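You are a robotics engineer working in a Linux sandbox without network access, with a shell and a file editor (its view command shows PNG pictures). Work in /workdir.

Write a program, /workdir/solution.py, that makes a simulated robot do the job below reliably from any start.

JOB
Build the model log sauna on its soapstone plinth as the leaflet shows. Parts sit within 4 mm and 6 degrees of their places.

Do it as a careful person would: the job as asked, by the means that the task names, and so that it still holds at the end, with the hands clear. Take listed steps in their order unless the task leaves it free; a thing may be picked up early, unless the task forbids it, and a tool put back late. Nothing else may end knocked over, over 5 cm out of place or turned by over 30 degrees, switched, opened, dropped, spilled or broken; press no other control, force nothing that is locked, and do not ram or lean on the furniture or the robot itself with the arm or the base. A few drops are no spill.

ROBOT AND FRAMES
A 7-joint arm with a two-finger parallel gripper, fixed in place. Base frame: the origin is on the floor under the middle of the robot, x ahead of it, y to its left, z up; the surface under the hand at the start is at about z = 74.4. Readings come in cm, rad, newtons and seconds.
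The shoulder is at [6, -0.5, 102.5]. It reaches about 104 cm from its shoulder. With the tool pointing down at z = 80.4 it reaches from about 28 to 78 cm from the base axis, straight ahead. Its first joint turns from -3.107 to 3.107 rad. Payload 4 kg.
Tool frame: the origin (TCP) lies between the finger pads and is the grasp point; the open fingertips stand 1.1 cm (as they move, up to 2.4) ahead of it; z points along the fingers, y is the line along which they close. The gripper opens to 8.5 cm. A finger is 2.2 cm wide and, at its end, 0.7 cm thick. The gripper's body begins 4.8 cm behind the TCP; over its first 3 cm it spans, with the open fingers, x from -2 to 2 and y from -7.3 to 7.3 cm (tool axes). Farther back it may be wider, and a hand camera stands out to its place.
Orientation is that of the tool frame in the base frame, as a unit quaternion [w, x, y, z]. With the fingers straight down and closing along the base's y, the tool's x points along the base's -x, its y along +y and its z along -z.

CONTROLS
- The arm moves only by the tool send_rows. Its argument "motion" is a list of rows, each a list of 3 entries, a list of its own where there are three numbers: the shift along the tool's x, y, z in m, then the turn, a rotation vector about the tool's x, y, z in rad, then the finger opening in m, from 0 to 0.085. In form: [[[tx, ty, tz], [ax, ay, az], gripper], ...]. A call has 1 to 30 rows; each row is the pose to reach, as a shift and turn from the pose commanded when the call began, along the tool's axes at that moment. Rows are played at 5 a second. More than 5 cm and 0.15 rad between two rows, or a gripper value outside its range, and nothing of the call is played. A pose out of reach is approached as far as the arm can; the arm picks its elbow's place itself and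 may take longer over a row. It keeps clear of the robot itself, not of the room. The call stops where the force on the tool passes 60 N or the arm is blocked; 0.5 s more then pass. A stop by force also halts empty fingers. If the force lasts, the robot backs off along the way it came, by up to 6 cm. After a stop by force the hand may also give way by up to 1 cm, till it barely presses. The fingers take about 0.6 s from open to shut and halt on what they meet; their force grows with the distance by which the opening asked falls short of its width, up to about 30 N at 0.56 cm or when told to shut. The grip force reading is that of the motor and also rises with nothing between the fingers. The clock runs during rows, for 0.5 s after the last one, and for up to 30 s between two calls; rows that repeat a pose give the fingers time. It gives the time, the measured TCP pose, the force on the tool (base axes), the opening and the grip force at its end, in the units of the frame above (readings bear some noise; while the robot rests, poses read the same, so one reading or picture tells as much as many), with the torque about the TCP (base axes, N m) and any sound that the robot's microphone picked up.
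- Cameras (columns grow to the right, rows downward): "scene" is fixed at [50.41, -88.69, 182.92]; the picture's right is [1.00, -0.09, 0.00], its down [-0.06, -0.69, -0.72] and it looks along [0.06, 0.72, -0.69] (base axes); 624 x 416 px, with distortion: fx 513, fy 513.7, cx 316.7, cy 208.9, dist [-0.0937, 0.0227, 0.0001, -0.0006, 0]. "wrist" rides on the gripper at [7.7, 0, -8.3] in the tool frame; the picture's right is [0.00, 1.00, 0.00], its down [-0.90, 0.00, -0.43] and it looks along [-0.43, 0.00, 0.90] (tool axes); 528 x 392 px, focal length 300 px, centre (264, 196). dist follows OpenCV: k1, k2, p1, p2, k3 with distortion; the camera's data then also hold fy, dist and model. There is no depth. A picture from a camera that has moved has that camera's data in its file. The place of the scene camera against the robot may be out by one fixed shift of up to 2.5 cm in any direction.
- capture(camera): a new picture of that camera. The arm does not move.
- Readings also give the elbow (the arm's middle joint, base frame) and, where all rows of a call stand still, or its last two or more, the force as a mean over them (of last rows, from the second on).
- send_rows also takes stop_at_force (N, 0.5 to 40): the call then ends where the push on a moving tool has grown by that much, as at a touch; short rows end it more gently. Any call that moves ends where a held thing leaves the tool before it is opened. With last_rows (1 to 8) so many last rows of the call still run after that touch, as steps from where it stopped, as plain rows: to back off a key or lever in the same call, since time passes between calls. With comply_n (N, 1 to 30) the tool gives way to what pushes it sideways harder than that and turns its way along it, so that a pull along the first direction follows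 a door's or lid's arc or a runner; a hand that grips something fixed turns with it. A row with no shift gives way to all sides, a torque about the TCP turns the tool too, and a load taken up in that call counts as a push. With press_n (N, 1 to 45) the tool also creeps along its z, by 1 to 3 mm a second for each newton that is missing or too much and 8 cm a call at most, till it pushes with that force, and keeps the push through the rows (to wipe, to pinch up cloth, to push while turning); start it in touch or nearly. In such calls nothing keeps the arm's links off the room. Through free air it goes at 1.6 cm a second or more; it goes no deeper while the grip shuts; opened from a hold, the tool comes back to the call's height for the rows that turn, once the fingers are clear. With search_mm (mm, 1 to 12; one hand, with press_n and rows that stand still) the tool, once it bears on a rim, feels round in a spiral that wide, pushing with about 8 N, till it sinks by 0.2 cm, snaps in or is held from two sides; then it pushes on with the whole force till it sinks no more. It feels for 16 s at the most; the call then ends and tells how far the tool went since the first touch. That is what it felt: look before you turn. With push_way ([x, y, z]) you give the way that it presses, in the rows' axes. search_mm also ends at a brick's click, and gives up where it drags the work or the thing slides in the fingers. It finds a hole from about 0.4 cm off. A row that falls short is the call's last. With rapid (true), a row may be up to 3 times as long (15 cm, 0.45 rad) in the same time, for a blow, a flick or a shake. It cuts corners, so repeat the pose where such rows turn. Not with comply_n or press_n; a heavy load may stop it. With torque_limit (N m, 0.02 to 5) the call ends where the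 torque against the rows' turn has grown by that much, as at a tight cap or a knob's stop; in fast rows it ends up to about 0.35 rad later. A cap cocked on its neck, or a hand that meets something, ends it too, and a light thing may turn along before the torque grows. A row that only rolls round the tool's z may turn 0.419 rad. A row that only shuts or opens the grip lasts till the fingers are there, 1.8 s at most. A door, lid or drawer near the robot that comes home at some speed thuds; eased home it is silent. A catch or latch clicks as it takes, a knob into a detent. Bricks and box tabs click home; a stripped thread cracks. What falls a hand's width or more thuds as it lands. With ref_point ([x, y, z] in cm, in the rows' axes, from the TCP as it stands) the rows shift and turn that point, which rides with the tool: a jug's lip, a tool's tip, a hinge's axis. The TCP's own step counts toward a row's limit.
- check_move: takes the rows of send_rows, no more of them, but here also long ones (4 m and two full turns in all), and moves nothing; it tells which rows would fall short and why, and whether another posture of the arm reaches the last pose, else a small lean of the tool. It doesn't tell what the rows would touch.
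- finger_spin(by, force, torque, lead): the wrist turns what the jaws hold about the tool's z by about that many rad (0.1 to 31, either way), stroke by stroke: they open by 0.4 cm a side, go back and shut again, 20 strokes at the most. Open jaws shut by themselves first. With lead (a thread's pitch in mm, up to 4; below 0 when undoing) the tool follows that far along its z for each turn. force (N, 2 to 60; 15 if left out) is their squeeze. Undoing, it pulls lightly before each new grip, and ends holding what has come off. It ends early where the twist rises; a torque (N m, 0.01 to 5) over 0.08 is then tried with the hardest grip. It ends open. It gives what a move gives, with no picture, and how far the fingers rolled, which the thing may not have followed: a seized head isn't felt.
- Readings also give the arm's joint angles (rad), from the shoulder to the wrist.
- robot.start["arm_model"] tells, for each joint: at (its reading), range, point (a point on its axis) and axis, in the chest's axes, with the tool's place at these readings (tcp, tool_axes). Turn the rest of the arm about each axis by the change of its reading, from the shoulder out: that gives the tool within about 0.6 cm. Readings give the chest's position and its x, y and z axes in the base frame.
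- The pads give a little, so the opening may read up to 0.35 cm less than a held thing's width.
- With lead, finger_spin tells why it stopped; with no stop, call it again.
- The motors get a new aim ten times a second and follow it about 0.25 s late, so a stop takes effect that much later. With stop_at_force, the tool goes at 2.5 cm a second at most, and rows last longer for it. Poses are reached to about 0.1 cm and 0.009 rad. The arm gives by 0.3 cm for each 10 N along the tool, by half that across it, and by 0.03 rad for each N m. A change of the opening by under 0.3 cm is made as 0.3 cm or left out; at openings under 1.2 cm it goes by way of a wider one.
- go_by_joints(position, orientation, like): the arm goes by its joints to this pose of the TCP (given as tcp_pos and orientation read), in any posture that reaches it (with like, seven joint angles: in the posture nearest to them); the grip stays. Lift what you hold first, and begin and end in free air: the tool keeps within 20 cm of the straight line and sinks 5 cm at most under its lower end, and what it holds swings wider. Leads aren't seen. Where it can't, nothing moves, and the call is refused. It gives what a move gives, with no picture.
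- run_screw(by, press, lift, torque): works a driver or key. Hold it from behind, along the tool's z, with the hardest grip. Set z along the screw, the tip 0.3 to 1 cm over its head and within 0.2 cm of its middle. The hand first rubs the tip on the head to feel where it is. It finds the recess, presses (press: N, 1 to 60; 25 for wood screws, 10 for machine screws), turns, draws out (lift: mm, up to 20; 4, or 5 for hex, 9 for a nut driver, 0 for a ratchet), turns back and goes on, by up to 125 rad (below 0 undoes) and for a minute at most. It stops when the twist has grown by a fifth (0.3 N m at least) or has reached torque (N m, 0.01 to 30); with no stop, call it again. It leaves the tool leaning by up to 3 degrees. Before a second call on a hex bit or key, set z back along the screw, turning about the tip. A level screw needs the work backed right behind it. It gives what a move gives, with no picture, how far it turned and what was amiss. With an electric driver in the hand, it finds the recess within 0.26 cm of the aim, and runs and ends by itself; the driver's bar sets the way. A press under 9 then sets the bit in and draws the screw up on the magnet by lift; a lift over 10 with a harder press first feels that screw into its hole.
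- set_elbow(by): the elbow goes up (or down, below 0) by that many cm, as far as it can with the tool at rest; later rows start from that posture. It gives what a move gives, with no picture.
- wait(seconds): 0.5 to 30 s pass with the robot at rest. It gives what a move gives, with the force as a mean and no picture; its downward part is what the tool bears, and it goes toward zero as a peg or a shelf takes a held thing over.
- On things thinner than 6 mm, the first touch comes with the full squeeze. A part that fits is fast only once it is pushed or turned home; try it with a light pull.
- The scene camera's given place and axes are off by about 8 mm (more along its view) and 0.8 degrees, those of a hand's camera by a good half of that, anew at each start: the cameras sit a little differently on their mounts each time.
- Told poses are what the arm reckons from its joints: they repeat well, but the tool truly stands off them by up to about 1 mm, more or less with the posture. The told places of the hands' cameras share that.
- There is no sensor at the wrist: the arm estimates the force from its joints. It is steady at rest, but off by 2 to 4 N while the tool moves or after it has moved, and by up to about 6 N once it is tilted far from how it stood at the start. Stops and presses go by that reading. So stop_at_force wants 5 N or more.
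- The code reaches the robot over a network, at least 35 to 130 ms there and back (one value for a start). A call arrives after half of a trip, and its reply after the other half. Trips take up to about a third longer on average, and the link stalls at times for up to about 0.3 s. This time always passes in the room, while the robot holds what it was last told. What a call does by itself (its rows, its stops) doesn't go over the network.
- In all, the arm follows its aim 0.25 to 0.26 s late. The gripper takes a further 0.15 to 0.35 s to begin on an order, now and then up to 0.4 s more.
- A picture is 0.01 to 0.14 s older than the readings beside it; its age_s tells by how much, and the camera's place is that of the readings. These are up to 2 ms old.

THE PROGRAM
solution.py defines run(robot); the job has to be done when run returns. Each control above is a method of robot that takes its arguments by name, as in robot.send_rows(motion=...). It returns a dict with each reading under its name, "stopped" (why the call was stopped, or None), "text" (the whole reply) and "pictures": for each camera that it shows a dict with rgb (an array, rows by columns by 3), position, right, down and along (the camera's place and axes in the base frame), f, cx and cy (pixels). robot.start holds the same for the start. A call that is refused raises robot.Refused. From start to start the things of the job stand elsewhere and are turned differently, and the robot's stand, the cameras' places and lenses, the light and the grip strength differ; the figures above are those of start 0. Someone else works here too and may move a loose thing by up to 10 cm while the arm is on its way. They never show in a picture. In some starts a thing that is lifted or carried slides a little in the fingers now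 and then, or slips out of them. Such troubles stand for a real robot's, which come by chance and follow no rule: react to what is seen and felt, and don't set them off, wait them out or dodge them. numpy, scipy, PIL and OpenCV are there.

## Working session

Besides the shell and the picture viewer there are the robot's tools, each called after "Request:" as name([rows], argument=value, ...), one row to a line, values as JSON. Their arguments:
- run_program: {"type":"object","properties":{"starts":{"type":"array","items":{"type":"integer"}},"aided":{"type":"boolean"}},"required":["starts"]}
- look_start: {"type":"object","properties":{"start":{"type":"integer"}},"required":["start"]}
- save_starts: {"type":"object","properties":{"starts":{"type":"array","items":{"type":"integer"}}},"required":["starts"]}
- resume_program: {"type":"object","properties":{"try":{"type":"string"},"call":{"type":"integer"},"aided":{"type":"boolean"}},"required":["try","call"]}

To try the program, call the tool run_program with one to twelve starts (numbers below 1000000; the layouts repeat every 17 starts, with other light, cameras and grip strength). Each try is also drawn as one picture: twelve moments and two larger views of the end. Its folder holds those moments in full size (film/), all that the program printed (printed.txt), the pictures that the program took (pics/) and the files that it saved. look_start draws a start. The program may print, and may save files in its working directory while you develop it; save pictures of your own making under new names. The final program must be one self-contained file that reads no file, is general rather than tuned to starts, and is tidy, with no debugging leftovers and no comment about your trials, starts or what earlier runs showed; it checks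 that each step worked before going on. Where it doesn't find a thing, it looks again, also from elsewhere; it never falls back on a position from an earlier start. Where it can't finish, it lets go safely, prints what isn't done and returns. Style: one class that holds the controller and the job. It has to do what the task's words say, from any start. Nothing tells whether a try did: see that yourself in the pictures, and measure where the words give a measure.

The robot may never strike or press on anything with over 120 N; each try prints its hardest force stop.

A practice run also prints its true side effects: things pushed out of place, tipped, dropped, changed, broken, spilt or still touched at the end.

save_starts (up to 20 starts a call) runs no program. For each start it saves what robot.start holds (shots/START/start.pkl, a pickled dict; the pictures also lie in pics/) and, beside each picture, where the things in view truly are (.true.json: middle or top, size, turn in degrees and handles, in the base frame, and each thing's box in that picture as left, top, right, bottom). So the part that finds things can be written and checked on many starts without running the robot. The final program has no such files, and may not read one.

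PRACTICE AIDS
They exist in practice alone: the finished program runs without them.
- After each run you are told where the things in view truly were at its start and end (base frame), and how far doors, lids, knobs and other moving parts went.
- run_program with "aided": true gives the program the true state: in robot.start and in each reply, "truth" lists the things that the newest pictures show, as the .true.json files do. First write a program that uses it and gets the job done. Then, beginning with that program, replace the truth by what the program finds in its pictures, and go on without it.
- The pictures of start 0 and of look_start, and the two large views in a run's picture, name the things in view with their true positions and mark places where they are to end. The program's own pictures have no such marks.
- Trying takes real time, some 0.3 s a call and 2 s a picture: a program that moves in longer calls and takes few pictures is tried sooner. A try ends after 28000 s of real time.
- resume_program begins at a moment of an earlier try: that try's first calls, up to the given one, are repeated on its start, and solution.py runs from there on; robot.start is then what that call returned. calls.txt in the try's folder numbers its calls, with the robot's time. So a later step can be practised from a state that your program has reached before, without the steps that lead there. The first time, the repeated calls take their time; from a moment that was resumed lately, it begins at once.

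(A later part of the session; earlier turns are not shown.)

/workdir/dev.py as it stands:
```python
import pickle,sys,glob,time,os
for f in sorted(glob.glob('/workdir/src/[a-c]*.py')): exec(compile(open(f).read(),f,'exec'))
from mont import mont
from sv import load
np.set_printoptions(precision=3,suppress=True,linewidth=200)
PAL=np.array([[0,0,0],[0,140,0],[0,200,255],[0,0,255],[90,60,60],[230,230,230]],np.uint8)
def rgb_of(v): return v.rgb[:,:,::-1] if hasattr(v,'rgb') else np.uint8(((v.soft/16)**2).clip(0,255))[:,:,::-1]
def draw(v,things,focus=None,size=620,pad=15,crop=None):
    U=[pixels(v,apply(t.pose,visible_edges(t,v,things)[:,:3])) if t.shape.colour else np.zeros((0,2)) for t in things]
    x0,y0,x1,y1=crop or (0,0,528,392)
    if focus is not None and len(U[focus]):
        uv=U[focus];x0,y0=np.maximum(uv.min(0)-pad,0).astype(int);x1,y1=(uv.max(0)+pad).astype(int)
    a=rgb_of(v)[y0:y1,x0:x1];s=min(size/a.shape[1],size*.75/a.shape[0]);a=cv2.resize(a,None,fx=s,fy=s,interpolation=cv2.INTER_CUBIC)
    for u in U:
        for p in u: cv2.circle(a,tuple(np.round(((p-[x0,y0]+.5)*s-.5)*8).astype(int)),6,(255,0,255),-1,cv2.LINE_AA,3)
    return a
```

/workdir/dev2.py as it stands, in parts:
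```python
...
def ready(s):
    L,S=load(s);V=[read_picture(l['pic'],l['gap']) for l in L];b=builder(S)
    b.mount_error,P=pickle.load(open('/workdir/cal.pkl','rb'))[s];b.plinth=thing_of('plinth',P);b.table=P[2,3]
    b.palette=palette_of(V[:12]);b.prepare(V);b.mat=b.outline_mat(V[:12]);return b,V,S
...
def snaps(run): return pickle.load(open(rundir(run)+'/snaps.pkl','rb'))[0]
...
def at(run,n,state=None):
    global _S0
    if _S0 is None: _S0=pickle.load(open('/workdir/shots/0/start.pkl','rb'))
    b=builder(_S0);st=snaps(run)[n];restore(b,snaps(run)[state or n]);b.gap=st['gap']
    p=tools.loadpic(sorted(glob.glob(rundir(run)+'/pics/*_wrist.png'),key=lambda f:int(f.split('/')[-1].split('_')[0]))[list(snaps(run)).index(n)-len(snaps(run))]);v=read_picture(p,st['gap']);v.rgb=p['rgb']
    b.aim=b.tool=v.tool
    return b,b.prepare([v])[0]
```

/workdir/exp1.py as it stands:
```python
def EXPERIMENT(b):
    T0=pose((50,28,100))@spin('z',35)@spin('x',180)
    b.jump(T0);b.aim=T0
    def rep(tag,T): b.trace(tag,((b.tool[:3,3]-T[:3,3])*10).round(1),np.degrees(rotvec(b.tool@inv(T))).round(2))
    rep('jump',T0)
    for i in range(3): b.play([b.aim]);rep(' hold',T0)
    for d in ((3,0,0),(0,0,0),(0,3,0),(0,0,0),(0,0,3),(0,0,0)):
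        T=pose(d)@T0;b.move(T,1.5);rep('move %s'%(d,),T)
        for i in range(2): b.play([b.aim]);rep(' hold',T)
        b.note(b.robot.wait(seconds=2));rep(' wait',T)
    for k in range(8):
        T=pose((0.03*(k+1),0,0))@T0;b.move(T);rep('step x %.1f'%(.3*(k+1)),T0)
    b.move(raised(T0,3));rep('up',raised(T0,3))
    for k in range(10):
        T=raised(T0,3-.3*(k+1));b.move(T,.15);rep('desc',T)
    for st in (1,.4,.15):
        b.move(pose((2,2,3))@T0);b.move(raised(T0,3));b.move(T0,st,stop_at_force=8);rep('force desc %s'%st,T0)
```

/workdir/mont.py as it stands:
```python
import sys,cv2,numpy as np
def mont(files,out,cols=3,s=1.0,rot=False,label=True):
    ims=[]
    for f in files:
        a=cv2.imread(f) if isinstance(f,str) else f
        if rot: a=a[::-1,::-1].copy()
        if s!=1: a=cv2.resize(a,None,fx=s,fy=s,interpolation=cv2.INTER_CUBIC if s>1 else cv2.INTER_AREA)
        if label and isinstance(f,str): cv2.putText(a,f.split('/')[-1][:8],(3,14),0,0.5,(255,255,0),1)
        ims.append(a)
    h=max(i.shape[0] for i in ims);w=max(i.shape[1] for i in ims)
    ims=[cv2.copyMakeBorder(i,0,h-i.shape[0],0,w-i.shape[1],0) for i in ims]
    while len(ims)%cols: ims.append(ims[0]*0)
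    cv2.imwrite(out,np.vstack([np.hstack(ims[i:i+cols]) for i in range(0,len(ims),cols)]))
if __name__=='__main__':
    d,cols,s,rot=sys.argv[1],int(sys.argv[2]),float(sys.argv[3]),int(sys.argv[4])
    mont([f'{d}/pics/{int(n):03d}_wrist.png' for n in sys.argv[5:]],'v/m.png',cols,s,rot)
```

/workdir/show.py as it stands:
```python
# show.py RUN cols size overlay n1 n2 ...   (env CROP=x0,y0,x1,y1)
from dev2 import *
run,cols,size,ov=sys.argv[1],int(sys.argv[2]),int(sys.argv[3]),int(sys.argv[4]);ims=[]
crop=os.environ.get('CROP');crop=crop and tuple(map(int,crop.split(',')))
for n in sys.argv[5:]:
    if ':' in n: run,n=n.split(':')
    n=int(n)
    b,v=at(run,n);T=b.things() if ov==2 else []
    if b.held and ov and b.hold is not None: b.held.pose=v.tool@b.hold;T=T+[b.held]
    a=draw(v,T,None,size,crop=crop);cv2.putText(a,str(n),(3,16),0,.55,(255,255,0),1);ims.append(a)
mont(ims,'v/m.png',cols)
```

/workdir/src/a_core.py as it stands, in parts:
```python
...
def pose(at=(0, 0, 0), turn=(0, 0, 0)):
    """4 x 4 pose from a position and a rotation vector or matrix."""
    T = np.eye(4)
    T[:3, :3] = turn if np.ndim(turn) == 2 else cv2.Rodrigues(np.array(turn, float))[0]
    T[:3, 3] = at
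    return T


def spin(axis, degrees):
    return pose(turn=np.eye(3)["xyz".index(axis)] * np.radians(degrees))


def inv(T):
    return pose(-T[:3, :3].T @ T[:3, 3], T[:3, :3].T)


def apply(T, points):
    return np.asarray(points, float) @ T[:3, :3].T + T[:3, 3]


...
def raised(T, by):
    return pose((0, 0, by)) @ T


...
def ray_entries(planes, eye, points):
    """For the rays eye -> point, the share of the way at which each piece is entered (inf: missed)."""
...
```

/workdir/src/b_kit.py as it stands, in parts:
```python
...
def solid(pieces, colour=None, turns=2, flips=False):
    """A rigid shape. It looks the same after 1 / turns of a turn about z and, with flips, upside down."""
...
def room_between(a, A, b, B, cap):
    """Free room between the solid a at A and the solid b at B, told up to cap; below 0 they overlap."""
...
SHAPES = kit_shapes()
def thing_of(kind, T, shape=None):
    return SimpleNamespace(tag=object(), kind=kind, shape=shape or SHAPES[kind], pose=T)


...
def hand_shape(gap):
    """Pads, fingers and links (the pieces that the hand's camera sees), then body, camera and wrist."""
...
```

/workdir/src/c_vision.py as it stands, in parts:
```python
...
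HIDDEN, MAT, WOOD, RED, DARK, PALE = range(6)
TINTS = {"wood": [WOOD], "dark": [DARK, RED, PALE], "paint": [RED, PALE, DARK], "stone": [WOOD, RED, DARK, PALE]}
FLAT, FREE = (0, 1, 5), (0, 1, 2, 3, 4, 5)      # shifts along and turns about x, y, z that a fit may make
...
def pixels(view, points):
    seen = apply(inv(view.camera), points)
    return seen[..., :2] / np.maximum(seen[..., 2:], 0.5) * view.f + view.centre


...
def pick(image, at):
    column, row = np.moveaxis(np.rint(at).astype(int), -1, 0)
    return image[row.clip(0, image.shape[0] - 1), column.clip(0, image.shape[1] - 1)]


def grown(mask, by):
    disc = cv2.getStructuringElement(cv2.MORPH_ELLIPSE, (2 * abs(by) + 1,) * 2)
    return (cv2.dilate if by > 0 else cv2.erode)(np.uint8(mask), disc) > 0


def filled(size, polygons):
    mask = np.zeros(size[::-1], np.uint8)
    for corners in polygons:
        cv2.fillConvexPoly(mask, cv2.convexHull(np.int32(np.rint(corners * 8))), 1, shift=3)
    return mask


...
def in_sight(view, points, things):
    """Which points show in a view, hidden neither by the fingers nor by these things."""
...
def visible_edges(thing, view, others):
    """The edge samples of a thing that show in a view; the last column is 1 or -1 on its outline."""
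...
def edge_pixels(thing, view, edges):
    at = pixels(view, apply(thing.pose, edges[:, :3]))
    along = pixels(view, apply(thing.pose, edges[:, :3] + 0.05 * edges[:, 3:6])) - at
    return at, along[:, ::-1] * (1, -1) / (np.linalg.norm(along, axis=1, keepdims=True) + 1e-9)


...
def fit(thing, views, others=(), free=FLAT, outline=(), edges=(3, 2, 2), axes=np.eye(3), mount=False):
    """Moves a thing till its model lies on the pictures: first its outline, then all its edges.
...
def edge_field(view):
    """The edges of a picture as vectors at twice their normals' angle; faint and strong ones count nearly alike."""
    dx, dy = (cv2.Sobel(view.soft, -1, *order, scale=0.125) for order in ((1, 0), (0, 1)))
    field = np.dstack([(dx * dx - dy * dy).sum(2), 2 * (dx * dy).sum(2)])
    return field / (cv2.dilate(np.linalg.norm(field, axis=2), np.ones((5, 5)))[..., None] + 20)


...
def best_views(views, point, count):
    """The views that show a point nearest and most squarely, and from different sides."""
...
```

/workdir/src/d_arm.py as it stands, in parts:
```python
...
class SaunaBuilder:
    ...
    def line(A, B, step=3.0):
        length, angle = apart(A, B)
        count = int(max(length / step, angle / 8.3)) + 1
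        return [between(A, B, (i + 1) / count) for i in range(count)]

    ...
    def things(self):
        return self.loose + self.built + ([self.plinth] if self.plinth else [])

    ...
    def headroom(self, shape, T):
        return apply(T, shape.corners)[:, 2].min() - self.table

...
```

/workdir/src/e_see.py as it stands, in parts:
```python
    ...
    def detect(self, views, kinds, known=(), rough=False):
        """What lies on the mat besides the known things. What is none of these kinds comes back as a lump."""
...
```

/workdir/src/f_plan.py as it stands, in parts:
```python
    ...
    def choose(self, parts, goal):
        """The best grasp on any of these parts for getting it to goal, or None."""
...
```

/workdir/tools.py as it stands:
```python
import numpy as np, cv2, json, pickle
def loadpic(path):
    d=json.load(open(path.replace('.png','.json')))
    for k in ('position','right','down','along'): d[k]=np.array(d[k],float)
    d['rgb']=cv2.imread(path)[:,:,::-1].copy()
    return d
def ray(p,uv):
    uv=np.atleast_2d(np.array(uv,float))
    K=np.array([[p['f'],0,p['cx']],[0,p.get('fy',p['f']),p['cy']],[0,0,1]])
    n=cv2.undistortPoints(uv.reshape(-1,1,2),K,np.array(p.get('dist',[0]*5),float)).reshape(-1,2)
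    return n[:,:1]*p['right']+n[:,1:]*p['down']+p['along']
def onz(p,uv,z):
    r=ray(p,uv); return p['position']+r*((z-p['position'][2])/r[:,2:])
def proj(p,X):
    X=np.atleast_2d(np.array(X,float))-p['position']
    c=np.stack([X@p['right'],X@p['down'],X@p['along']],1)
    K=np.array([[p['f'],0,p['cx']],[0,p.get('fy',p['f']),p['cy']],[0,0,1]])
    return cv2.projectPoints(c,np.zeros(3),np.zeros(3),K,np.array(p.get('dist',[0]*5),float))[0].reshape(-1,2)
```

```bash
cd /workdir && cat > ev.sh <<'E'
#!/bin/bash
# ev.sh RUN start... : unusual lines only (env N, W, FROM)
r=$1; shift
for s in "$@"; do echo "== $s"; awk -v from=${FROM:-0} '$1+0<from && $1 ~ /^[0-9]/{next} /choose/{k=$3} !/stock/{if (st) print st; st=""} /stock/{st=k " " $0} /SLID/{print k, prev} /MOVED|LOST|park|down False|plinth\?|Error|NOTE/{print k, $0} /confirm/{x=($4=="log")?$5:$4; if (x<0.5) print k,$0} /placed/{x=($4=="log")?$5:$4; y=($4=="log")?$6:$5; if (x<0.5||y>0.2) print k,$0} / seat /{if ($3>0.25) print k,$0} {prev=$0} END{if (st) print st}' runs/${r}_start$s/trace.txt | sed 's/  */ /g; s/array//g; s/miss {} extra {} //; s/np.int64//g; s/[(),]//g' | cut -c1-${W:-110} | head -${N:-40}; done
E
N=14 W=150 ./ev.sh 015 108 115 110 114; N=70 ./ev.sh 015 107 109
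```

```text
== 108
 0 NOTE mode A [0 0 1 1 2 6 17 18 19 19]
 44 stock 21 []
stove 56 NOTE dropped stove 0 None
stove 56 LOST stove [54.89 9.1 89.63] 1.63
stove 92 stock 18 ['stove' [55.33 10.17 76.39] [1. 0. 0.]]
stove 135 stock 18 ['stove' [55.34 10.18 76.39] [1. 0. 0.]]
stove 178 stock 18 ['stove' [55.35 10.16 76.39] [1. 0. 0.]]
stove 221 stock 18 ['stove' [55.35 10.19 76.39] [1. 0. 0.]]
stove 264 stock 18 ['stove' [55.34 10.17 76.39] [1. 0. 0.]]
stove 307 stock 18 ['stove' [55.34 10.17 76.39] [1. 0. 0.]]
stove 350 stock 18 ['stove' [55.33 10.16 76.39] [1. 0. 0.]]
stove 393 stock 18 ['stove' [55.35 10.17 76.39] [1. 0. 0.]]
stove 436 stock 18 ['stove' [55.35 10.17 76.39] [1. 0. 0.]]
stove 479 stock 18 ['stove' [55.35 10.17 76.39] [1. 0. 0.]]
== 115
 0 NOTE mode B [0 1 4 5 6 7 8 9 10 11 12 13 14 15 16 17 18 19]
 45 stock 22 []
stove 57 NOTE dropped stove 0 None
stove 57 LOST stove [51.54 5.26 87.3 ] 1.65
stove 94 stock 18 ['stove' [57.  1.82 76.26] [1. 0. 0.]]
stove 96 confirm stove 0.37 0.12 1.1 [ 0. 1. 0. 0. 14. 0.]
stove 133 stock 18 ['stove' [57.  1.81 76.26] [1. 0. 0.]]
stove 135 confirm stove 0.44 0.12 0.9 [ 0. 1. 0. 0. 13. 0.]
stove 176 stock 18 ['stove' [57.  1.83 76.26] [1. 0. 0.]]
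stove 178 confirm stove 0.47 0.11 1.0 [ 0. 1. 0. 0. 13. 0.]
stove 218 stock 18 ['stove' [56.99 1.82 76.26] [1. 0. 0.]]
stove 267 stock 20 ['stove' [57.02 1.8  76.26] [1. 0. 0.]]
stove 310 stock 18 ['stove' [56.99 1.81 76.26] [1. 0. 0.]]
stove 310 NOTE posture
== 110
 0 NOTE mode B [0 1 10 11 12 13 14 15 16 17 18 19]
 48 stock 23 []
 48 NOTE posture
stove 63 NOTE dropped stove 0 [58.09 14.2 77.01]
stove 63 LOST stove [58.17 14.23 88.03] 1.64
stove 95 stock 16 miss {'stove': 1} extra {} []
stove 95 NOTE astray stove
== 114
 0 NOTE mode B [0 1 8 9 10 11 12 13 14 15 16 17 18 19]
 45 stock 22 []
stove 58 NOTE dropped stove 0 [48.08 39.35 76.81]
stove 58 LOST stove [48.25 39.6 87.8 ] 1.56
stove 86 stock 14 miss {'stove': 1} extra {} []
stove 86 NOTE astray stove
== 107
 0 NOTE mode A [0 0 1 1 2 6 16 18 19 19]
 44 stock 21 []
stove 56 NOTE dropped stove 0 None
stove 56 LOST stove [57.71 47.17 88.55] 1.61
stove 83 stock 14 []
stove 95 NOTE dropped stove 0 None
stove 95 LOST stove [75.7 6.06 87.46] 1.56
stove 134 stock 19 ['stove' [81.99 -2.28 76.38] [1. 0. 0.]]
stove 143 park [ 76.62 -12.14 76.38] [1. 0. 0.]
stove 163 park [ 76.61 -10.83 76.38] [1. 0. 0.]
stove 182 park [64.01 -0.66 75. ] [0. 0. 1.]
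stove 205 hold 0.52 [0. 0.18] 0.0
door 228 NOTE dropped door 1 None
door 228 LOST door [72.05 -2.42 87.87] 4.6
door 259 stock 16 []
door 271 NOTE dropped door 1 None
door 271 LOST door [76. 2.17 88.86] 4.6
door 300 stock 15 []
door 300 NOTE posture
short 335 NOTE dropped short log 2 None
short 335 LOST short log [67.95 -3.03 86.79] 0.53
short 373 stock 19 ['short log' [67.44 -9.21 75.9 ] [0. 1. 0.]]
long 458 NOTE dropped long log 6 None
long 458 LOST long log [69.55 -0.66 88.82] 0.53
long 507 stock 23 ['long log' [72.31 -2.72 75.9 ] [0. 1. 0.] 'short log' [67.6  -6.77 75.9 ] [0. 1. 0.]]
stub 582 park [26.7 66.88 75. ] [0. 0. 1.]
short 696 stock 22 ['long log' [72.31 -2.59 75.9 ] [0. 1. 0.] 'short log' [67.46 -9.29 75.9 ] [0. 1. 0.]]
short 705 park [59.12 43.66 75.9 ] [0. 1. 0.]
short 725 park [60.59 45.56 82. ] [ 1. 0. -0.]
short 743 park [43.1 54.6 75. ] [0. 0. 1.]
short 746 hold 0.84 [-0.07 -0.04] -1.8
short 751 hold 0.71 [-0.06 -0.11] -1.3
long 791 park [29.88 65.82 75. ] [0. 0. 1.]
long 826 park [72.55 -3.57 84.5 ] [-1. 0. -0.]
long 836 placed long log 0.43 0.03 3.6
long 836 NOTE second look
long 842 placed long log 0.82 0.24 0.2
long 851 park [76. 0.98 75. ] [0. 0. 1.]
long 853 hold 0.70 [-0.17 -0.13] -2.1
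long 877 hold 0.58 [-0. 0.36] -0.0
gable 896 NOTE dropped gable 16 None
gable 896 LOST gable [67.52 8.23 88.22] 0.53
gable 925 stock 15 miss {} extra {'lump': 1} ['lump' [93.11 57.34 75. ] [0. 0. 1.]]
gable 925 NOTE astray gable
== 109
 0 NOTE mode A [0 0 1 1 2 6 17 18 19 19]
 44 stock 21 []
 44 NOTE posture
stove 57 NOTE dropped stove 0 None
stove 57 LOST stove [67.87 1.45 85.91] 1.55
stove 88 stock 16 []
stove 100 NOTE dropped stove 0 None
stove 100 LOST stove [71.86 -0.5 85.9 ] 1.6
stove 129 stock 15 []
door 159 NOTE dropped door 1 None
door 159 LOST door [70.87 11.23 87.49] 4.6
door 196 stock 18 ['door' [75.59 1.9  77.39] [1. 0. 0.]]
door 204 park [75.98 1.98 74.49] [0. 0. 1.]
door 229 NOTE dropped door 1 None
door 229 LOST door [75.96 1.97 87.46] 4.6
door 256 stock 14 []
short 287 NOTE dropped short log 2 None
short 287 LOST short log [ 5.77 66.07 85.31] 0.55
short 324 stock 18 ['short log' [ 1.62 68.72 75.39] [0. 1. 0.]]
long 407 NOTE dropped long log 6 None
long 407 LOST long log [54.21 50.83 87.56] 0.65
long 452 stock 22 ['long log' [58.13 49.19 75.39] [0. 1. 0.] 'short log' [ 1.63 68.73 75.39] [0. 1. 0.]]
stub 527 park [36.26 63.12 74.49] [0. 0. 1.]
short 600 park [ 3.29 61.31 81.49] [-1. -0. 0.]
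short 614 confirm short log 0.30 1.42 4.7 [ 0. 0. 21. 0. 1. 1.]
short 659 stock 22 ['long log' [58.13 49.21 75.39] [0. 1. 0.] 'short log' [ 1.1  62.69 81.49] [1. 0. 0.]]
short 662 confirm short log 0.36 2.13 0.3 [ 0. 0. 26. 0. 1. 0.]
short 708 stock 22 ['long log' [58.14 49.2  75.39] [0. 1. 0.] 'short log' [ 0.98 62.47 81.49] [1. 0. 0.]]
short 717 park [ 5.48 57.99 74.49] [0. 0. 1.]
short 720 hold 0.50 [0.13 0.01] -1.3
short 724 hold 0.55 [0. 0.08] -1.8
long 759 hold 0.88 [0. 0.12] 0.0
long 766 NOTE posture
long 775 LOST long log [59.7 48.79 81.67] 1.27
long 811 stock 18 ['long log' [57.91 49.23 75.39] [0. 1. 0.]]
long 819 park [53.02 50.38 83.99] [-1. 0. -0.]
long 836 park [37.99 53.1 77.01] [ 0. -0. -1.]
long 844 hold 0.64 [-0.03 -0.08] -0.5
gable 896 NOTE dropped gable 17 None
gable 896 LOST gable [48.12 18.71 94.75] 0.65
gable 937 stock 20 miss {'gable': 1} extra {'lump': 1} ['lump' [50.02 22.55 74.49] [0. 0. 1.]]
gable 937 NOTE astray gable
```

```bash
cd /workdir && sed -n '14,30p' runs/015_start108/trace.txt | cut -c1-150; sed -n '/ 134 /,/ 190 /p' runs/015_start107/trace.txt | grep -E "choose|park|gap" | head -9 | cut -c1-150; python3 - <<'E'
from dev2 import *
for r,lo,hi in (('015_start108',84,100),('015_start115',88,100),('015_start109',600,616),('015_start109',925,960),('015_start107',128,143)):
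    print(r,[n for n in snaps(r) if lo<=n<=hi])
for r in (104,110,113,114): print(r,list(snaps('015_start%d'%r))[-7:])
E
```

```text
  92   q [-0.14  0.62 -0.59  1.5   0.29  1.18  2.17]
  92 choose stove [55.33 10.17 76.39] cost 2.25 7.79 4.4 [ 1.17 -0.    3.11] [ 0.54 -0.45 -0.71]
  95   confirm stove 0.82 0.02 0.1 [ 0.  0.  0.  0. 11.  0.]
  97   play 0.53 1.0 stopped in row 5: the force on the tool changed by as much as was asked; the commanded pose now lies on the row's line, as far al
 126 stock 14 miss {} extra {} [('stove', array([55.34, 10.16, 76.39]), array([1., 0., 0.]))]
 130 stock 16 miss {} extra {} [('stove', array([55.34, 10.18, 76.39]), array([1., 0., 0.]))]
 135 stock 18 miss {} extra {} [('stove', array([55.34, 10.18, 76.39]), array([1., 0., 0.]))]
 135   q [-0.11  0.61 -0.56  1.5   0.27  1.17  2.19]
 135 choose stove [55.34 10.18 76.39] cost 2.25 7.73 4.4 [ 1.17 -0.    3.11] [ 0.55 -0.45 -0.71]
 138   confirm stove 0.84 0.05 0.7 [ 0.  0.  0.  0. 11.  0.]
 140   play 0.58 0.2 stopped in row 5: the force on the tool changed by as much as was asked; the commanded pose now lies on the row's line, as far al
 169 stock 14 miss {} extra {} [('stove', array([55.34, 10.15, 76.39]), array([1., 0., 0.]))]
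 173 stock 16 miss {} extra {} [('stove', array([55.35, 10.16, 76.39]), array([1., 0., 0.]))]
 178 stock 18 miss {} extra {} [('stove', array([55.35, 10.16, 76.39]), array([1., 0., 0.]))]
 178   q [-0.03  0.58 -0.4   1.51  0.17  1.15  2.28]
 178 choose stove [55.35 10.16 76.39] cost 2.25 7.69 4.4 [1.17 0.   3.11] [ 0.55 -0.45 -0.71]
 181   confirm stove 0.83 0.01 0.3 [ 0.  0.  0.  0. 11.  0.]
 134 choose stove [81.99 -2.28 76.38] cost 0.25 13.39 4.4 [2.09 0.   1.56] [ 0.09 -0.02 -1.  ]
 140   gap 2.79 44.9 [-0.04  0.12  0.05] [-0.05  1.29 -0.13  0.48  0.14  1.3  -0.21]
 143   park [ 76.62 -12.14  76.38] [1. 0. 0.]
 154 choose stove [ 76.62 -12.15  76.38] cost 4.70 11.69 5.2 [-1.63  0.    2.7 ] [ 0.5   0.03 -0.87]
 160   gap 2.79 44.9 [ 0.1 -0.   0. ] [-0.17  0.91  0.11  1.52 -0.83  0.3  -2.13]
 163   park [ 76.61 -10.83  76.38] [1. 0. 0.]
 174 choose stove [ 76.68 -10.75  76.38] cost 2.00 7.64 4.4 [-1.33 -0.    3.  ] [ 0.6   0.23 -0.77]
 179   gap 2.79 45.4 [-0.03 -0.01 -0.06] [-0.57  0.99 -0.35  1.54 -0.98  0.24 -1.41]
 182   park [64.01 -0.66 75.  ] [0. 0. 1.]
015_start108 [85, 87, 89, 92, 95, 100]
015_start115 [89, 91, 94, 96, 97, 99]
015_start109 [603, 607, 611, 614, 615]
015_start109 [925, 927, 930, 932, 934, 937, 940, 942, 944, 946, 948, 950, 952]
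015_start107 [129, 131, 134, 137, 141]
104 [403, 405, 407, 409, 411, 413, 415]
110 [98, 100, 102, 104, 106, 108, 110]
113 [408, 410, 412, 414, 416, 418, 420]
114 [88, 90, 92, 94, 96, 98, 100]
```

```bash
cd /workdir && CROP=164,110,364,290 python3 show.py 015_start108 4 340 2 85 87 89 92 95 015_start115:89 91 94 96 015_start107:131 134 137
```

```text
(no output)
```

View /workdir/v/m.png

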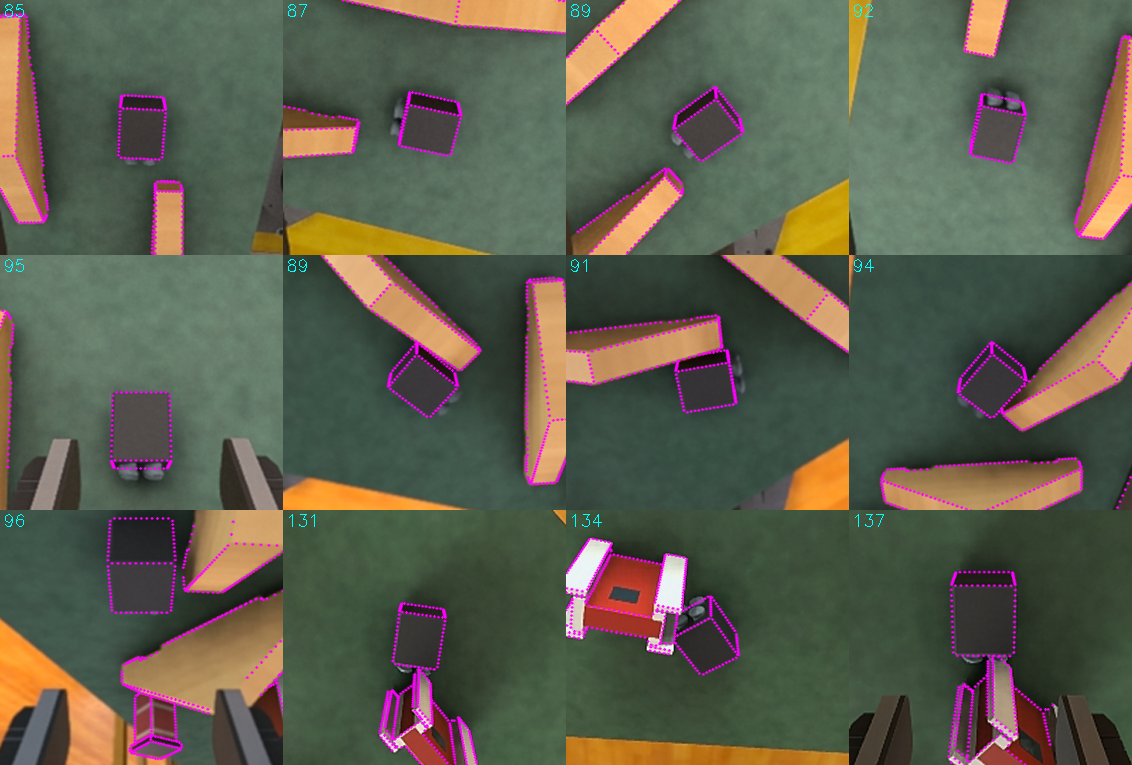

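```bash
cd /workdir && ls runs/015_start108/film | head -30; cat > t27.py <<'E'
from dev2 import *
b,v=at('015_start108',95)
st=[t for t in b.loose if t.kind=='stove']
g=b.choose(st,None)
H=hand_shape(g.opening)
for up in (0,.5,1):
  T=raised(g.tool,up)
  print(up,'head',b.headroom(H,T),[(t.kind,[(i,round(r,2)) for i,p in enumerate(H.pieces) if (r:=room_between(solid([p]),T,t.shape,t.pose,3))<3]) for t in b.things() if room_between(H,T,t.shape,t.pose,3)<3])
for t in b.loose:
    if t.kind=='gable': print(t.pose[:3,3],apply(inv(g.tool)@t.pose,[(0,.9,5.86),(0,-.9,5.86),(7,0,1.67),(-7,0,1.67)]))
E
python3 t27.py; grep " 97   play" runs/015_start108/trace.txt
```

```text
00_0s.png
01_46s.png
02_91s.png
03_138s.png
04_212s.png
05_339s.png
06_492s.png
07_716s.png
08_1022s.png
09_1205s.png
10_1420s.png
11_1643s.png
0 head 0.42302166295935706 [('gable', [(0, 1.7), (2, 1.93), (4, 0.99), (5, 2.18), (6, 1.54), (8, 1.47), (9, 0.56), (11, 1.3)]), ('gable', [(3, 1.88), (5, 2.51), (7, 0.73)]), ('stove', [(0, 0.82), (1, 0.82), (2, 1.42), (3, 1.42), (4, 1.15), (5, 1.15), (6, 1.82), (7, 1.82)])]
0.5 head 0.9230216629593571 [('gable', [(0, 2.0), (2, 2.28), (4, 1.35), (5, 2.45), (6, 1.9), (8, 1.82), (9, 0.92), (11, 1.66)]), ('gable', [(3, 2.03), (5, 2.43), (7, 0.91)]), ('stove', [(0, 0.82), (1, 0.82), (2, 1.42), (3, 1.42), (4, 1.5), (5, 1.5), (6, 1.82), (7, 1.82)])]
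1 head 1.423021662959357 [('gable', [(0, 2.32), (2, 2.61), (4, 1.7), (5, 2.67), (6, 2.25), (8, 2.18), (9, 1.27), (11, 2.01)]), ('gable', [(3, 2.12), (5, 2.39), (7, 0.91)]), ('stove', [(0, 0.82), (1, 0.82), (2, 1.42), (3, 1.42), (4, 1.61), (5, 1.61), (6, 1.82), (7, 1.82)])]
[43.805 16.833 75.006] [[ -4.93    3.123  -9.325]
 [ -4.95    1.324  -9.345]
 [-12.852   2.335 -11.322]
 [ -2.954   2.112  -1.423]]
[58.775 17.487 75.006] [[ 2.959 -6.934 -1.436]
 [ 2.872 -8.73  -1.523]
 [-4.985 -7.349 -3.455]
 [ 4.891 -8.314  6.421]]
  97   play 0.53 1.0 stopped in row 5: the force on the tool changed by as much as was asked; the commanded pose now lies on the row's line, as far along as the tool got []
```

```bash
cd /workdir && grep "  play" runs/015_start108/trace.txt | cut -c1-50; python3 - <<'E'
import cv2,glob
a=cv2.imread('start0/pics/000_scene.png');print(a.shape)
print(cv2.imread(glob.glob('runs/015_start108/film/*')[0]).shape)
from mont import mont
fs=sorted(glob.glob('runs/015_start108/film/*'))
mont([cv2.resize(cv2.imread(f),None,fx=.6,fy=.6,interpolation=cv2.INTER_AREA) for f in fs],'v/m.png',4)
E
```

```text
  97   play 0.53 1.0 stopped in row 5: the force o
 140   play 0.58 0.2 stopped in row 5: the force o
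 183   play 0.62 0.3 stopped in row 5: the force o
 226   play 0.56 0.1 stopped in row 5: the force o
 269   play 0.50 0.3 stopped in row 5: the force o
 312   play 0.58 0.3 stopped in row 5: the force o
 355   play 0.39 0.6 stopped in row 5: the force o
 398   play 0.46 0.2 stopped in row 5: the force o
 441   play 0.48 0.0 stopped in row 5: the force o
 484   play 0.41 0.1 stopped in row 5: the force o
 527   play 0.41 0.2 stopped in row 5: the force o
(416, 624, 3)
(400, 640, 3)
```

View /workdir/v/m.png

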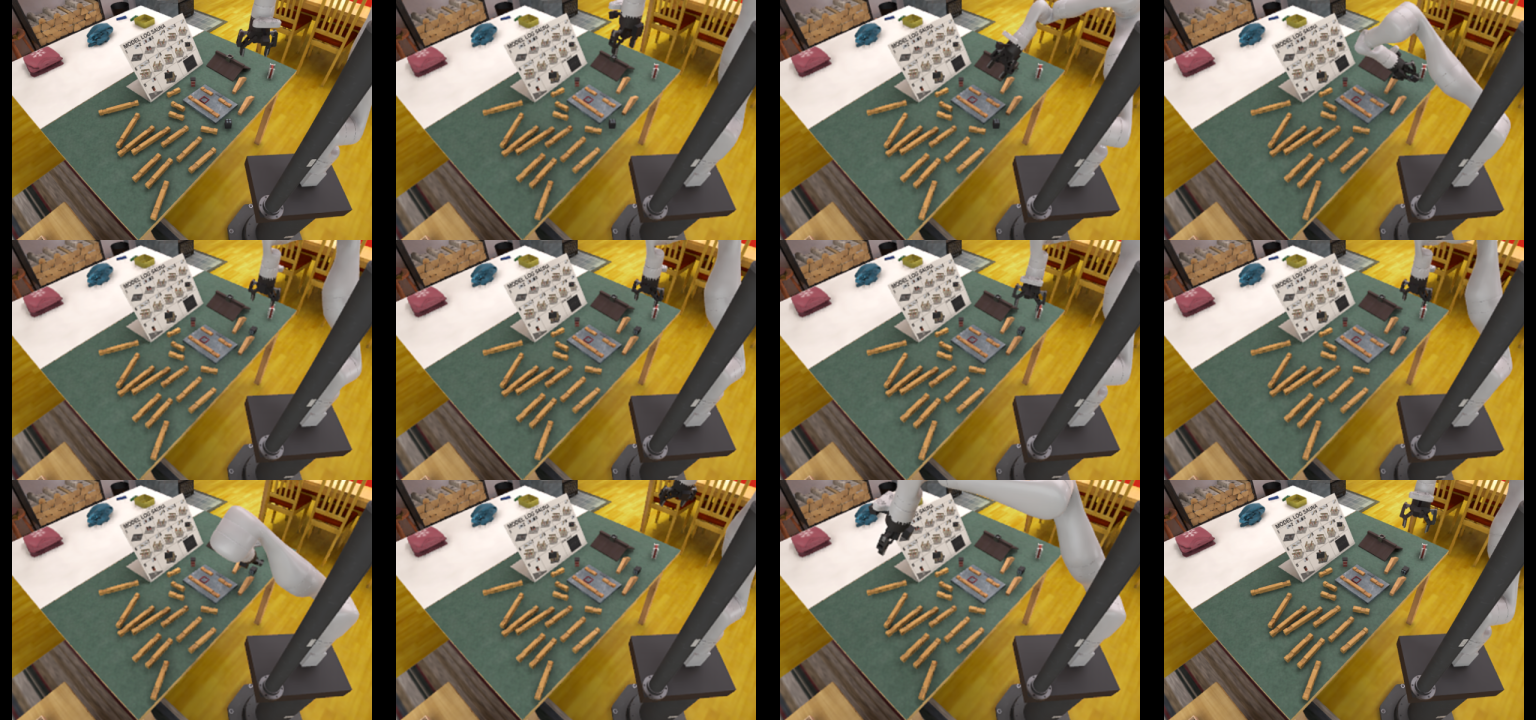

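```bash
cd /workdir && python3 show.py 015_start109 4 380 2 611 614 927 932 015_start104:403 409 015_start113:408 414 015_start110:98 104 015_start114:88 94; grep -E "^ 61[0-4]|^ 66[0-3]" runs/015_start109/trace.txt | cut -c1-150; FROM=150 ./ev.sh 015 104 113
```

```text
 611   placed short log 0.82 0.09 0.0
 611   q [ 1.66  0.52 -0.4   1.87  1.53  0.8   1.11]
 611 choose short log [ 3.23 61.24 81.49] cost 2.25 7.68 3.4 [0.89 0.   0.68] [-0.63  0.31 -0.71]
 614   confirm short log 0.30 1.42 4.7 [ 0.  0. 21.  0.  1.  1.]
 662   confirm short log 0.36 2.13 0.3 [ 0.  0. 26.  0.  1.  0.]
== 104
 152 NOTE dropped door 1 None
 152 LOST door [63.86 3.06 86.34] 4.6
 184 stock 16 []
long 369 NOTE dropped long log 11 [54.99 28.52 79.78]
long 369 LOST long log [56.5 26.89 90.68] 0.52
long 400 stock 16 miss {'long log': 1} extra {} []
long 400 NOTE astray long log
== 113
 158 NOTE dropped door 1 None
 158 LOST door [55.81 -1.17 87.08] 0.0
 201 stock 21 ['door' [55.6  4.56 74.95] [0. 1. 0.]]
door 209 park [55.79 4.62 73.62] [0. 0. 1.]
stub 291 NOTE dropped stub log 4 [32.11 30.95 77.58]
stub 291 LOST stub log [31.18 30.56 92.42] 0.56
stub 333 stock 20 ['stub log' [35.03 24.85 74.52] [0. 1. 0.]]
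stub 333 NOTE posture
stub 363 NOTE dropped stub log 5 [37.51 41.72 77.58]
stub 363 LOST stub log [38.38 42.4 92.23] 0.53
stub 405 stock 20 miss {'stub log': 1} extra {} ['stub log' [35.02 24.86 74.52] [0. 1. 0.]]
stub 405 NOTE astray stub log
```

View /workdir/v/m.png

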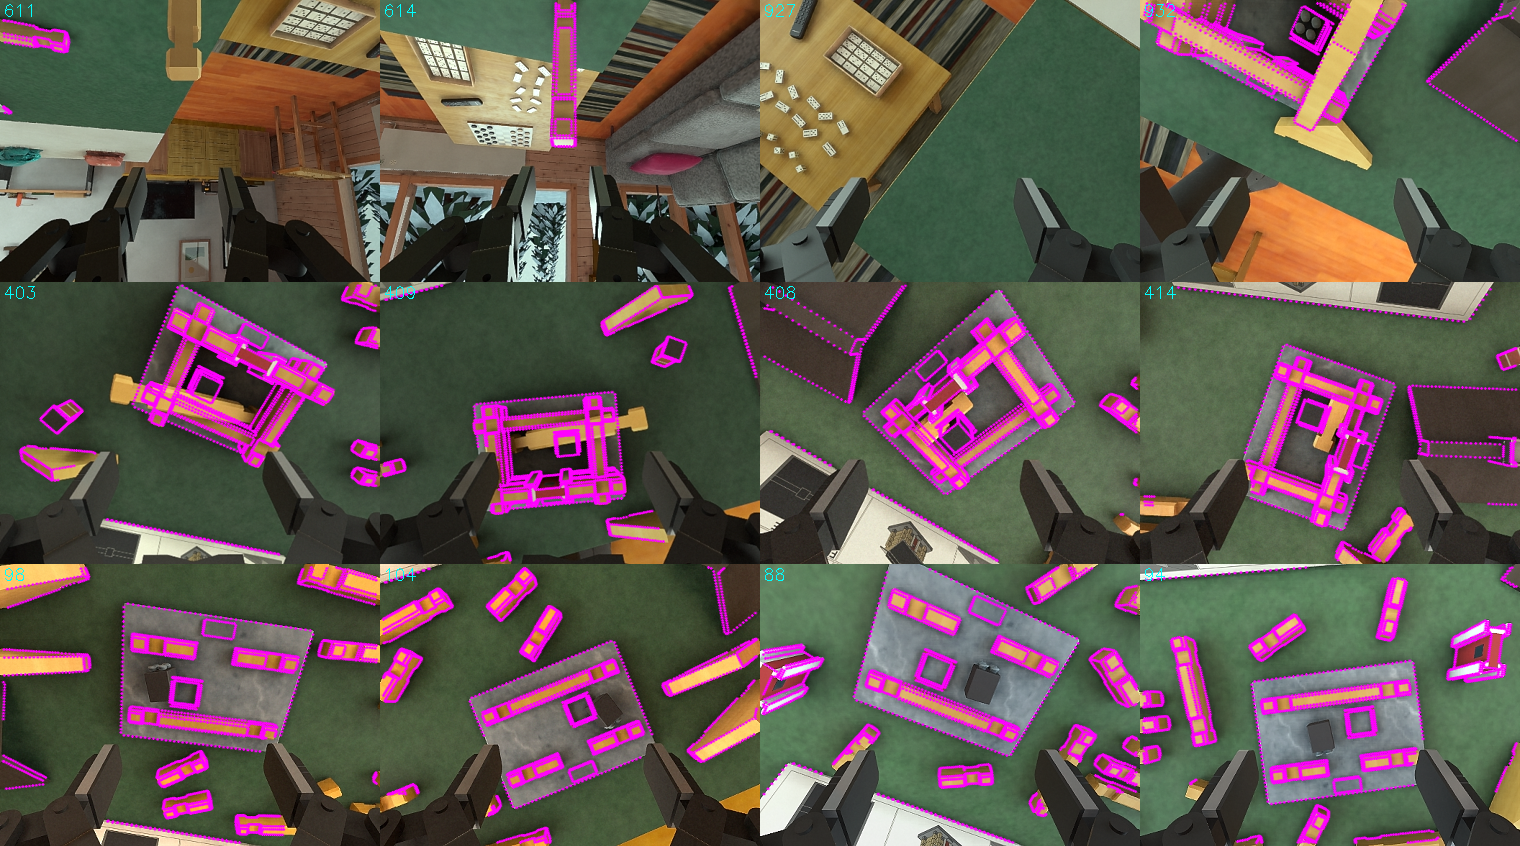

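```bash
cd /workdir && cat > stray.py <<'E'


def depth_map(view, things):
    """For each pixel, the depth at which its ray meets one of these things."""
    rows, columns = np.mgrid[1:view.size[1]:3, 1:view.size[0]:3]
    ahead = np.c_[(np.c_[columns.ravel(), rows.ravel()] - view.centre) / view.f, np.ones(rows.size)]
    depth = np.full(rows.size, 1e3)
    for thing in things:
        camera = inv(thing.pose) @ view.camera
        eye, points = camera[:3, 3], apply(camera, ahead)
        hit = ray_entries(thing.shape.bounds, eye, points)[:, 0] < depth
        depth[hit] = np.minimum(depth[hit], ray_entries(thing.shape.planes, eye, points[hit]).min(1))
    return cv2.resize(depth.reshape(rows.shape), view.size, interpolation=cv2.INTER_NEAREST) * ~view.fingers


def stray_signs(view, things, colour):
    """What a view shows beyond the known things: how far each pixel is from a strange edge of each of
    eight directions, whether it speaks for a part of this colour, and the depth up to which one would show."""
    field = edge_field(view)
    strong, angle = np.linalg.norm(field, axis=2) > 0.55, np.arctan2(field[..., 1], field[..., 0])
    known = np.full(strong.shape, np.nan, np.float32)
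    for thing in things:
        for at, (x, y) in zip(*edge_pixels(thing, view, visible_edges(thing, view, things))):
            cv2.line(known, *np.rint(at + np.outer((-2, 2), (y, -x))).astype(int).tolist(), 2 * np.arctan2(y, x), 3)
    strange = strong & ~(np.cos(angle - known) > 0.8) & ~view.fingers & ~grown(view.labels == MAT, -1)
    gaps = [cv2.distanceTransform(np.uint8(~strange | (np.cos(angle - k * np.pi / 4) < 0.8)), cv2.DIST_L2, 3) for k in range(8)]
    alike = filled(view.size, [pixels(view, apply(t.pose, v)) for t in things if t.shape.colour in (colour, "stone") for v in t.shape.pieces])
    tint = np.where(grown(np.isin(view.labels, TINTS[colour]), 2), 0.5 * ~grown(alike, 4), -1.0)
    depth = depth_map(view, things)
    depth[[0, -1]] = depth[:, [0, -1]] = 0
    return np.dstack(gaps).ravel(), np.float32(tint).ravel(), np.float32(depth).ravel()


def stray_score(edges, poses, view, signs, blur):
    """For each pose, how well a part with these edge samples accounts for a view's stray signs."""
    gaps, tint, depth = signs
    seen = np.float32(inv(view.camera) @ poses)[:, :3]
    at, way, one, other = ((seen[..., :3].reshape(-1, 3) @ np.float32(edges[:, k:k + 3].T)).reshape(len(poses), 3, -1) for k in (0, 3, 6, 9))
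    at += seen[..., 3:]
    x, y, z = at[:, 0] / at[:, 2].clip(1), at[:, 1] / at[:, 2].clip(1), at[:, 2]
    column, row = (np.int32(v * view.f + (c + 0.5)).clip(0, n - 1) for v, c, n in zip((x, y), view.centre.tolist(), view.size))
    cell = row * view.size[0] + column
    direction = np.int32(np.arctan2(way[:, 1] - y * way[:, 2], way[:, 0] - x * way[:, 2]) * (8 / np.pi) + 12.5) & 7
    shows = (z < depth[cell] + 0.4) & (((one * at).sum(1) < 0) | ((other * at).sum(1) < 0))
    return (shows * (np.exp(-gaps[8 * cell + direction] / blur) - 0.2 + 0.4 * tint[cell])).mean(1)


def find_stray(kind, spot, views, things, floor):
    """A part of this kind that lies near a spot in any pose, on or against other things; None if none shows."""
    shape, dice = SHAPES[kind], np.random.default_rng(SEED)
    signs = [stray_signs(view, things, shape.colour) for view in views]
    edges = shape.edges - np.r_[shape.middle, np.zeros(9)]

    def ranked(poses, samples, blur):
        some = edges[dice.permutation(len(edges))[:samples]]
        scores = np.mean([stray_score(some, poses, view, sign, blur) for view, sign in zip(views, signs)], axis=0)
        return poses[np.argsort(-scores)], scores.max()

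    def scattered(poses, count, shift):
        more = poses[np.arange(count) % len(poses)]
        reach = shift * dice.exponential(size=(count, 1))
        levers = np.linalg.norm((shape.high - shape.middle) * (1 - np.eye(3)), axis=1)
        more[:, :3, :3] = more[:, :3, :3] @ Rotation.from_rotvec(dice.normal(size=(count, 3)) * 1.5 * reach / levers).as_matrix()
        more[:, :3, 3] += dice.normal(size=(count, 3)) * reach
        return np.vstack([poses, more])

    best, most = None, 0.0
    for _ in range(5):
        poses = np.tile(np.eye(4), (30000, 1, 1))
        poses[:, :3, :3] = Rotation.from_quat(dice.normal(size=(len(poses), 4))).as_matrix()
        poses[:, :3, 3] = dice.uniform((-14, -14, 0.8), (14, 14, 2 * (spot[2] - floor) + 3), (len(poses), 3)) + (*spot[:2], floor)
        for keep, shift in zip(np.geomspace(600, 10, 12).astype(int), np.geomspace(1.2, 0.1, 12)):
            poses = scattered(ranked(poses, 48, 2 + 10 * shift)[0][:keep], 800 + 8 * keep, shift)
        thing = thing_of(kind, poses[0] @ pose(-shape.middle))
        support = fit(thing, views, things, FREE, edges=(5, 3, 2, 2))
        score = ranked((thing.pose @ pose(shape.middle))[None], len(edges), 2)[1]
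        room = min(room_between(shape, thing.pose, t.shape, t.pose, 1) for t in things)
        print("   try %.2f %.3f %.2f" % (support, score, room), apply(thing.pose, shape.middle), thing.pose[2, :3])  #D
        if score * support > most and room > -0.3:
            best, most = thing, score * support
    return best
E
cat > t28.py <<'E'
from dev2 import *
np.set_printoptions(precision=2)
SEED=int(os.environ.get('SEED',0))
exec(open('stray.py').read())
ims=[]
for r,k in ((109,'gable'),(104,'long log'),(113,'stub log'),(110,'stove'),(114,'stove')):
    run='015_start%d'%r;ns=list(snaps(run))[-7:]
    V=[at(run,n)[1] for n in ns];b=at(run,ns[-1])[0]
    T=[t for t in b.things() if t.kind!='lump'];t0=time.time()
    top=max(apply(t.pose,t.shape.corners)[:,2].max() for t in [b.plinth]+b.built)
    spot=np.r_[b.plinth.pose[:2,3],(top+b.table)/2]
    print(r,k)
    th=find_stray(k,spot,V,T,b.table);print(time.time()-t0)
    ims+=[draw(v,[th] if th else [],0 if th else None,300,25) for v in (V[0],V[3])]
mont(ims,'v/m.png',4)
E
python3 t28.py
```

```text
109 gable
   try 0.38 0.144 -0.88 [50.24 22.7  76.02] [-0.14  0.98 -0.13]
   try 0.87 0.422 0.07 [50.32 22.93 76.52] [-0.    0.89  0.46]
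   try 0.87 0.423 0.07 [50.32 22.93 76.52] [-0.    0.89  0.46]
   try 0.87 0.422 0.07 [50.32 22.93 76.52] [-0.    0.89  0.46]
   try 0.87 0.422 0.07 [50.32 22.93 76.52] [ 0.   -0.89  0.46]
5.14377236366272
104 long log
   try 0.68 0.205 0.03 [53.46 27.44 79.69] [-0.33  0.94 -0.05]
   try 0.68 0.204 0.04 [53.46 27.44 79.7 ] [ 0.34 -0.94 -0.05]
   try 0.68 0.204 0.04 [53.46 27.44 79.7 ] [-0.34  0.94 -0.05]
   try 0.68 0.204 0.02 [53.46 27.44 79.69] [ 0.34 -0.94 -0.04]
   try 0.69 0.204 0.02 [53.46 27.44 79.69] [ 0.34 -0.94 -0.04]
5.574696063995361
113 stub log
   try 0.80 0.146 -0.02 [38.05 41.22 77.16] [-0.35  0.94  0.04]
   try 0.80 0.146 -0.02 [38.05 41.22 77.16] [-0.35 -0.94 -0.04]
   try 0.79 0.145 -0.03 [38.04 41.22 77.16] [-0.35  0.94  0.04]
   try 0.80 0.145 -0.03 [38.04 41.21 77.16] [-0.35 -0.94 -0.04]
   try 0.80 0.146 -0.03 [38.04 41.22 77.16] [-0.35  0.94  0.04]
5.357697010040283
110 stove
   try 0.75 0.277 -0.04 [58.72 10.05 77.17] [0.27 0.96 0.09]
   try 0.73 0.264 -0.03 [58.72 10.04 77.16] [-0.27 -0.96  0.08]
   try 0.76 0.276 -0.03 [58.72 10.05 77.17] [ 0.96  0.27 -0.09]
   try 0.76 0.276 -0.04 [58.72 10.05 77.16] [ 0.96 -0.27  0.09]
   try 0.76 0.276 -0.04 [58.72 10.05 77.16] [ 0.96  0.27 -0.09]
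5.071282148361206
114 stove
   try 0.82 0.353 -0.04 [44.49 37.94 76.54] [-1.   -0.01  0.01]
   try 0.82 0.355 -0.04 [44.49 37.95 76.55] [-1.    0.02 -0.01]
   try 0.82 0.349 -0.05 [44.49 37.94 76.52] [-1.   -0.01  0.01]
   try 0.82 0.355 -0.05 [44.49 37.94 76.54] [1.   0.01 0.01]
   try 0.81 0.354 -0.04 [44.49 37.94 76.54] [ 0.01 -1.    0.01]
4.991454362869263
```

```bash
cd /workdir && cat > t29.py <<'E'
from dev2 import *
np.set_printoptions(precision=2)
SEED=0
exec(open('stray.py').read().replace('range(5)','range(2)'))
for r,k,ks in ((109,'gable',('stub log','chimney','long log')),(104,'long log',('stub log','short log','stove')),(114,'stove',('stove','door'))):
    run='015_start%d'%r;ns=list(snaps(run))[-7:]
    V=[at(run,n)[1] for n in ns];b=at(run,ns[-1])[0]
    T=[t for t in b.things() if t.kind!='lump'];t0=time.time()
    top=max(apply(t.pose,t.shape.corners)[:,2].max() for t in [b.plinth]+b.built)
    spot=np.r_[b.plinth.pose[:2,3],(top+b.table)/2]
    T.append(find_stray(k,spot,V,T,b.table))
    for kk in ks: print(r,kk);find_stray(kk,spot,V,T,b.table)
E
python3 t29.py | cut -c1-24 | paste -sd' ' | fold -w 200
cat > t30.py <<'E'
from dev2 import *
g=lambda *a: np.array(list(itertools.product(*a)))
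BADGES={'stove':g(np.linspace(-.9,.9,6),np.linspace(-.9,.9,6),[3.9]),'door':g(np.linspace(-.75,.75,6),(-.61,.61),np.linspace(3.9,5.35,6))}
def ev(t,V,T):
    out=[]
    for f in (0,180):
        P=t.pose@pose(t.shape.middle)@spin('x',f)@pose(-t.shape.middle);pts=apply(P,BADGES[t.kind])
        s=np.hstack([pick(np.linalg.norm(edge_field(v),axis=2),pixels(v,pts[in_sight(v,pts,T)])) for v in V])
        out.append('%d:%.2f'%(len(s),s.mean() if len(s) else 0))
    return t.kind[0]+' '+' '.join(out)
for s in range(102,119):
    b,V,S=ready(s);b.loose=b.detect(V,['leaflet','roof','door','stove','chimney','gable'],[b.plinth]);T=[t for t in b.things() if t.kind!='lump']
    print(s,[ev(t,best_views(V,t.pose[:3,3],3),T) for t in T if t.kind in BADGES],flush=True)
for r,n,k in ((108,95,'stove'),(115,96,'stove'),(107,137,'stove'),(109,198,'door'),(113,203,'door')):
    run='015_start%d'%r;ns=[m for m in snaps(run) if m<n][-4:];V=[at(run,m)[1] for m in ns];b=at(run,[m for m in snaps(run) if m>=n][0])[0];T=b.things()
    print(r,[ev(t,V,T) for t in T if t.kind==k])
E
python3 t30.py
```

```text
   try 0.38 0.144 -0.88     try 0.87 0.422 0.07 [ 109 stub log    try 0.40 0.016 -0.74     try 0.41 0.015 -0.74  109 chimney    try 0.21 0.118 1.00 [    try 0.33 0.023 -0.88  109 long log    try 0.31 
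-0.004 -0.89    try 0.30 -0.007 -0.87    try 0.68 0.205 0.03 [    try 0.68 0.204 0.04 [ 104 stub log    try 0.37 -0.010 -0.71    try 0.29 -0.033 -0.42 104 short log    try 0.16 -0.005 0.44     try 0.5
3 -0.030 -0.60 104 stove    try 0.46 0.014 -0.47     try 0.41 0.033 -0.83     try 0.82 0.353 -0.04     try 0.82 0.355 -0.04  114 stove    try 0.38 0.030 -0.77     try 0.42 -0.044 -0.62 114 door    try
 0.22 -0.031 -0.98    try 0.27 -0.034 -0.95
102 ['d 72:0.30 72:0.22', 's 72:0.39 7:0.14']
103 ['d 72:0.19 88:0.25', 's 108:0.45 0:0.00']
104 ['d 108:0.40 108:0.17', 's 108:0.33 6:0.25']
105 ['d 85:0.27 84:0.29', 's 60:0.40 0:0.00']
106 ['d 105:0.29 94:0.25', 's 95:0.36 0:0.00']
107 ['d 104:0.30 60:0.20', 's 91:0.30 0:0.00']
108 ['d 104:0.32 96:0.19', 's 108:0.31 0:0.00']
109 ['d 72:0.35 72:0.22', 's 108:0.44 0:0.00']
110 ['d 78:0.32 86:0.11', 's 98:0.36 0:0.00']
111 ['d 107:0.45 102:0.20', 's 108:0.38 6:0.22']
112 ['d 70:0.20 63:0.21', 's 108:0.35 0:0.00']
113 ['d 48:0.44 37:0.26', 's 108:0.36 0:0.00']
114 ['d 102:0.22 90:0.15', 's 81:0.30 0:0.00']
115 ['d 102:0.38 96:0.24', 's 100:0.46 0:0.00']
116 ['d 98:0.26 84:0.28', 's 108:0.44 0:0.00']
117 ['d 107:0.38 90:0.28', 's 108:0.41 6:0.14']
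118 ['d 90:0.26 102:0.17', 's 86:0.43 0:0.00']
108 ['s 121:0.37 126:0.20']
115 ['s 126:0.26 126:0.39']
107 ['s 123:0.30 120:0.22']
109 ['d 0:0.00 0:0.00']
113 ['d 144:0.30 144:0.18']
```

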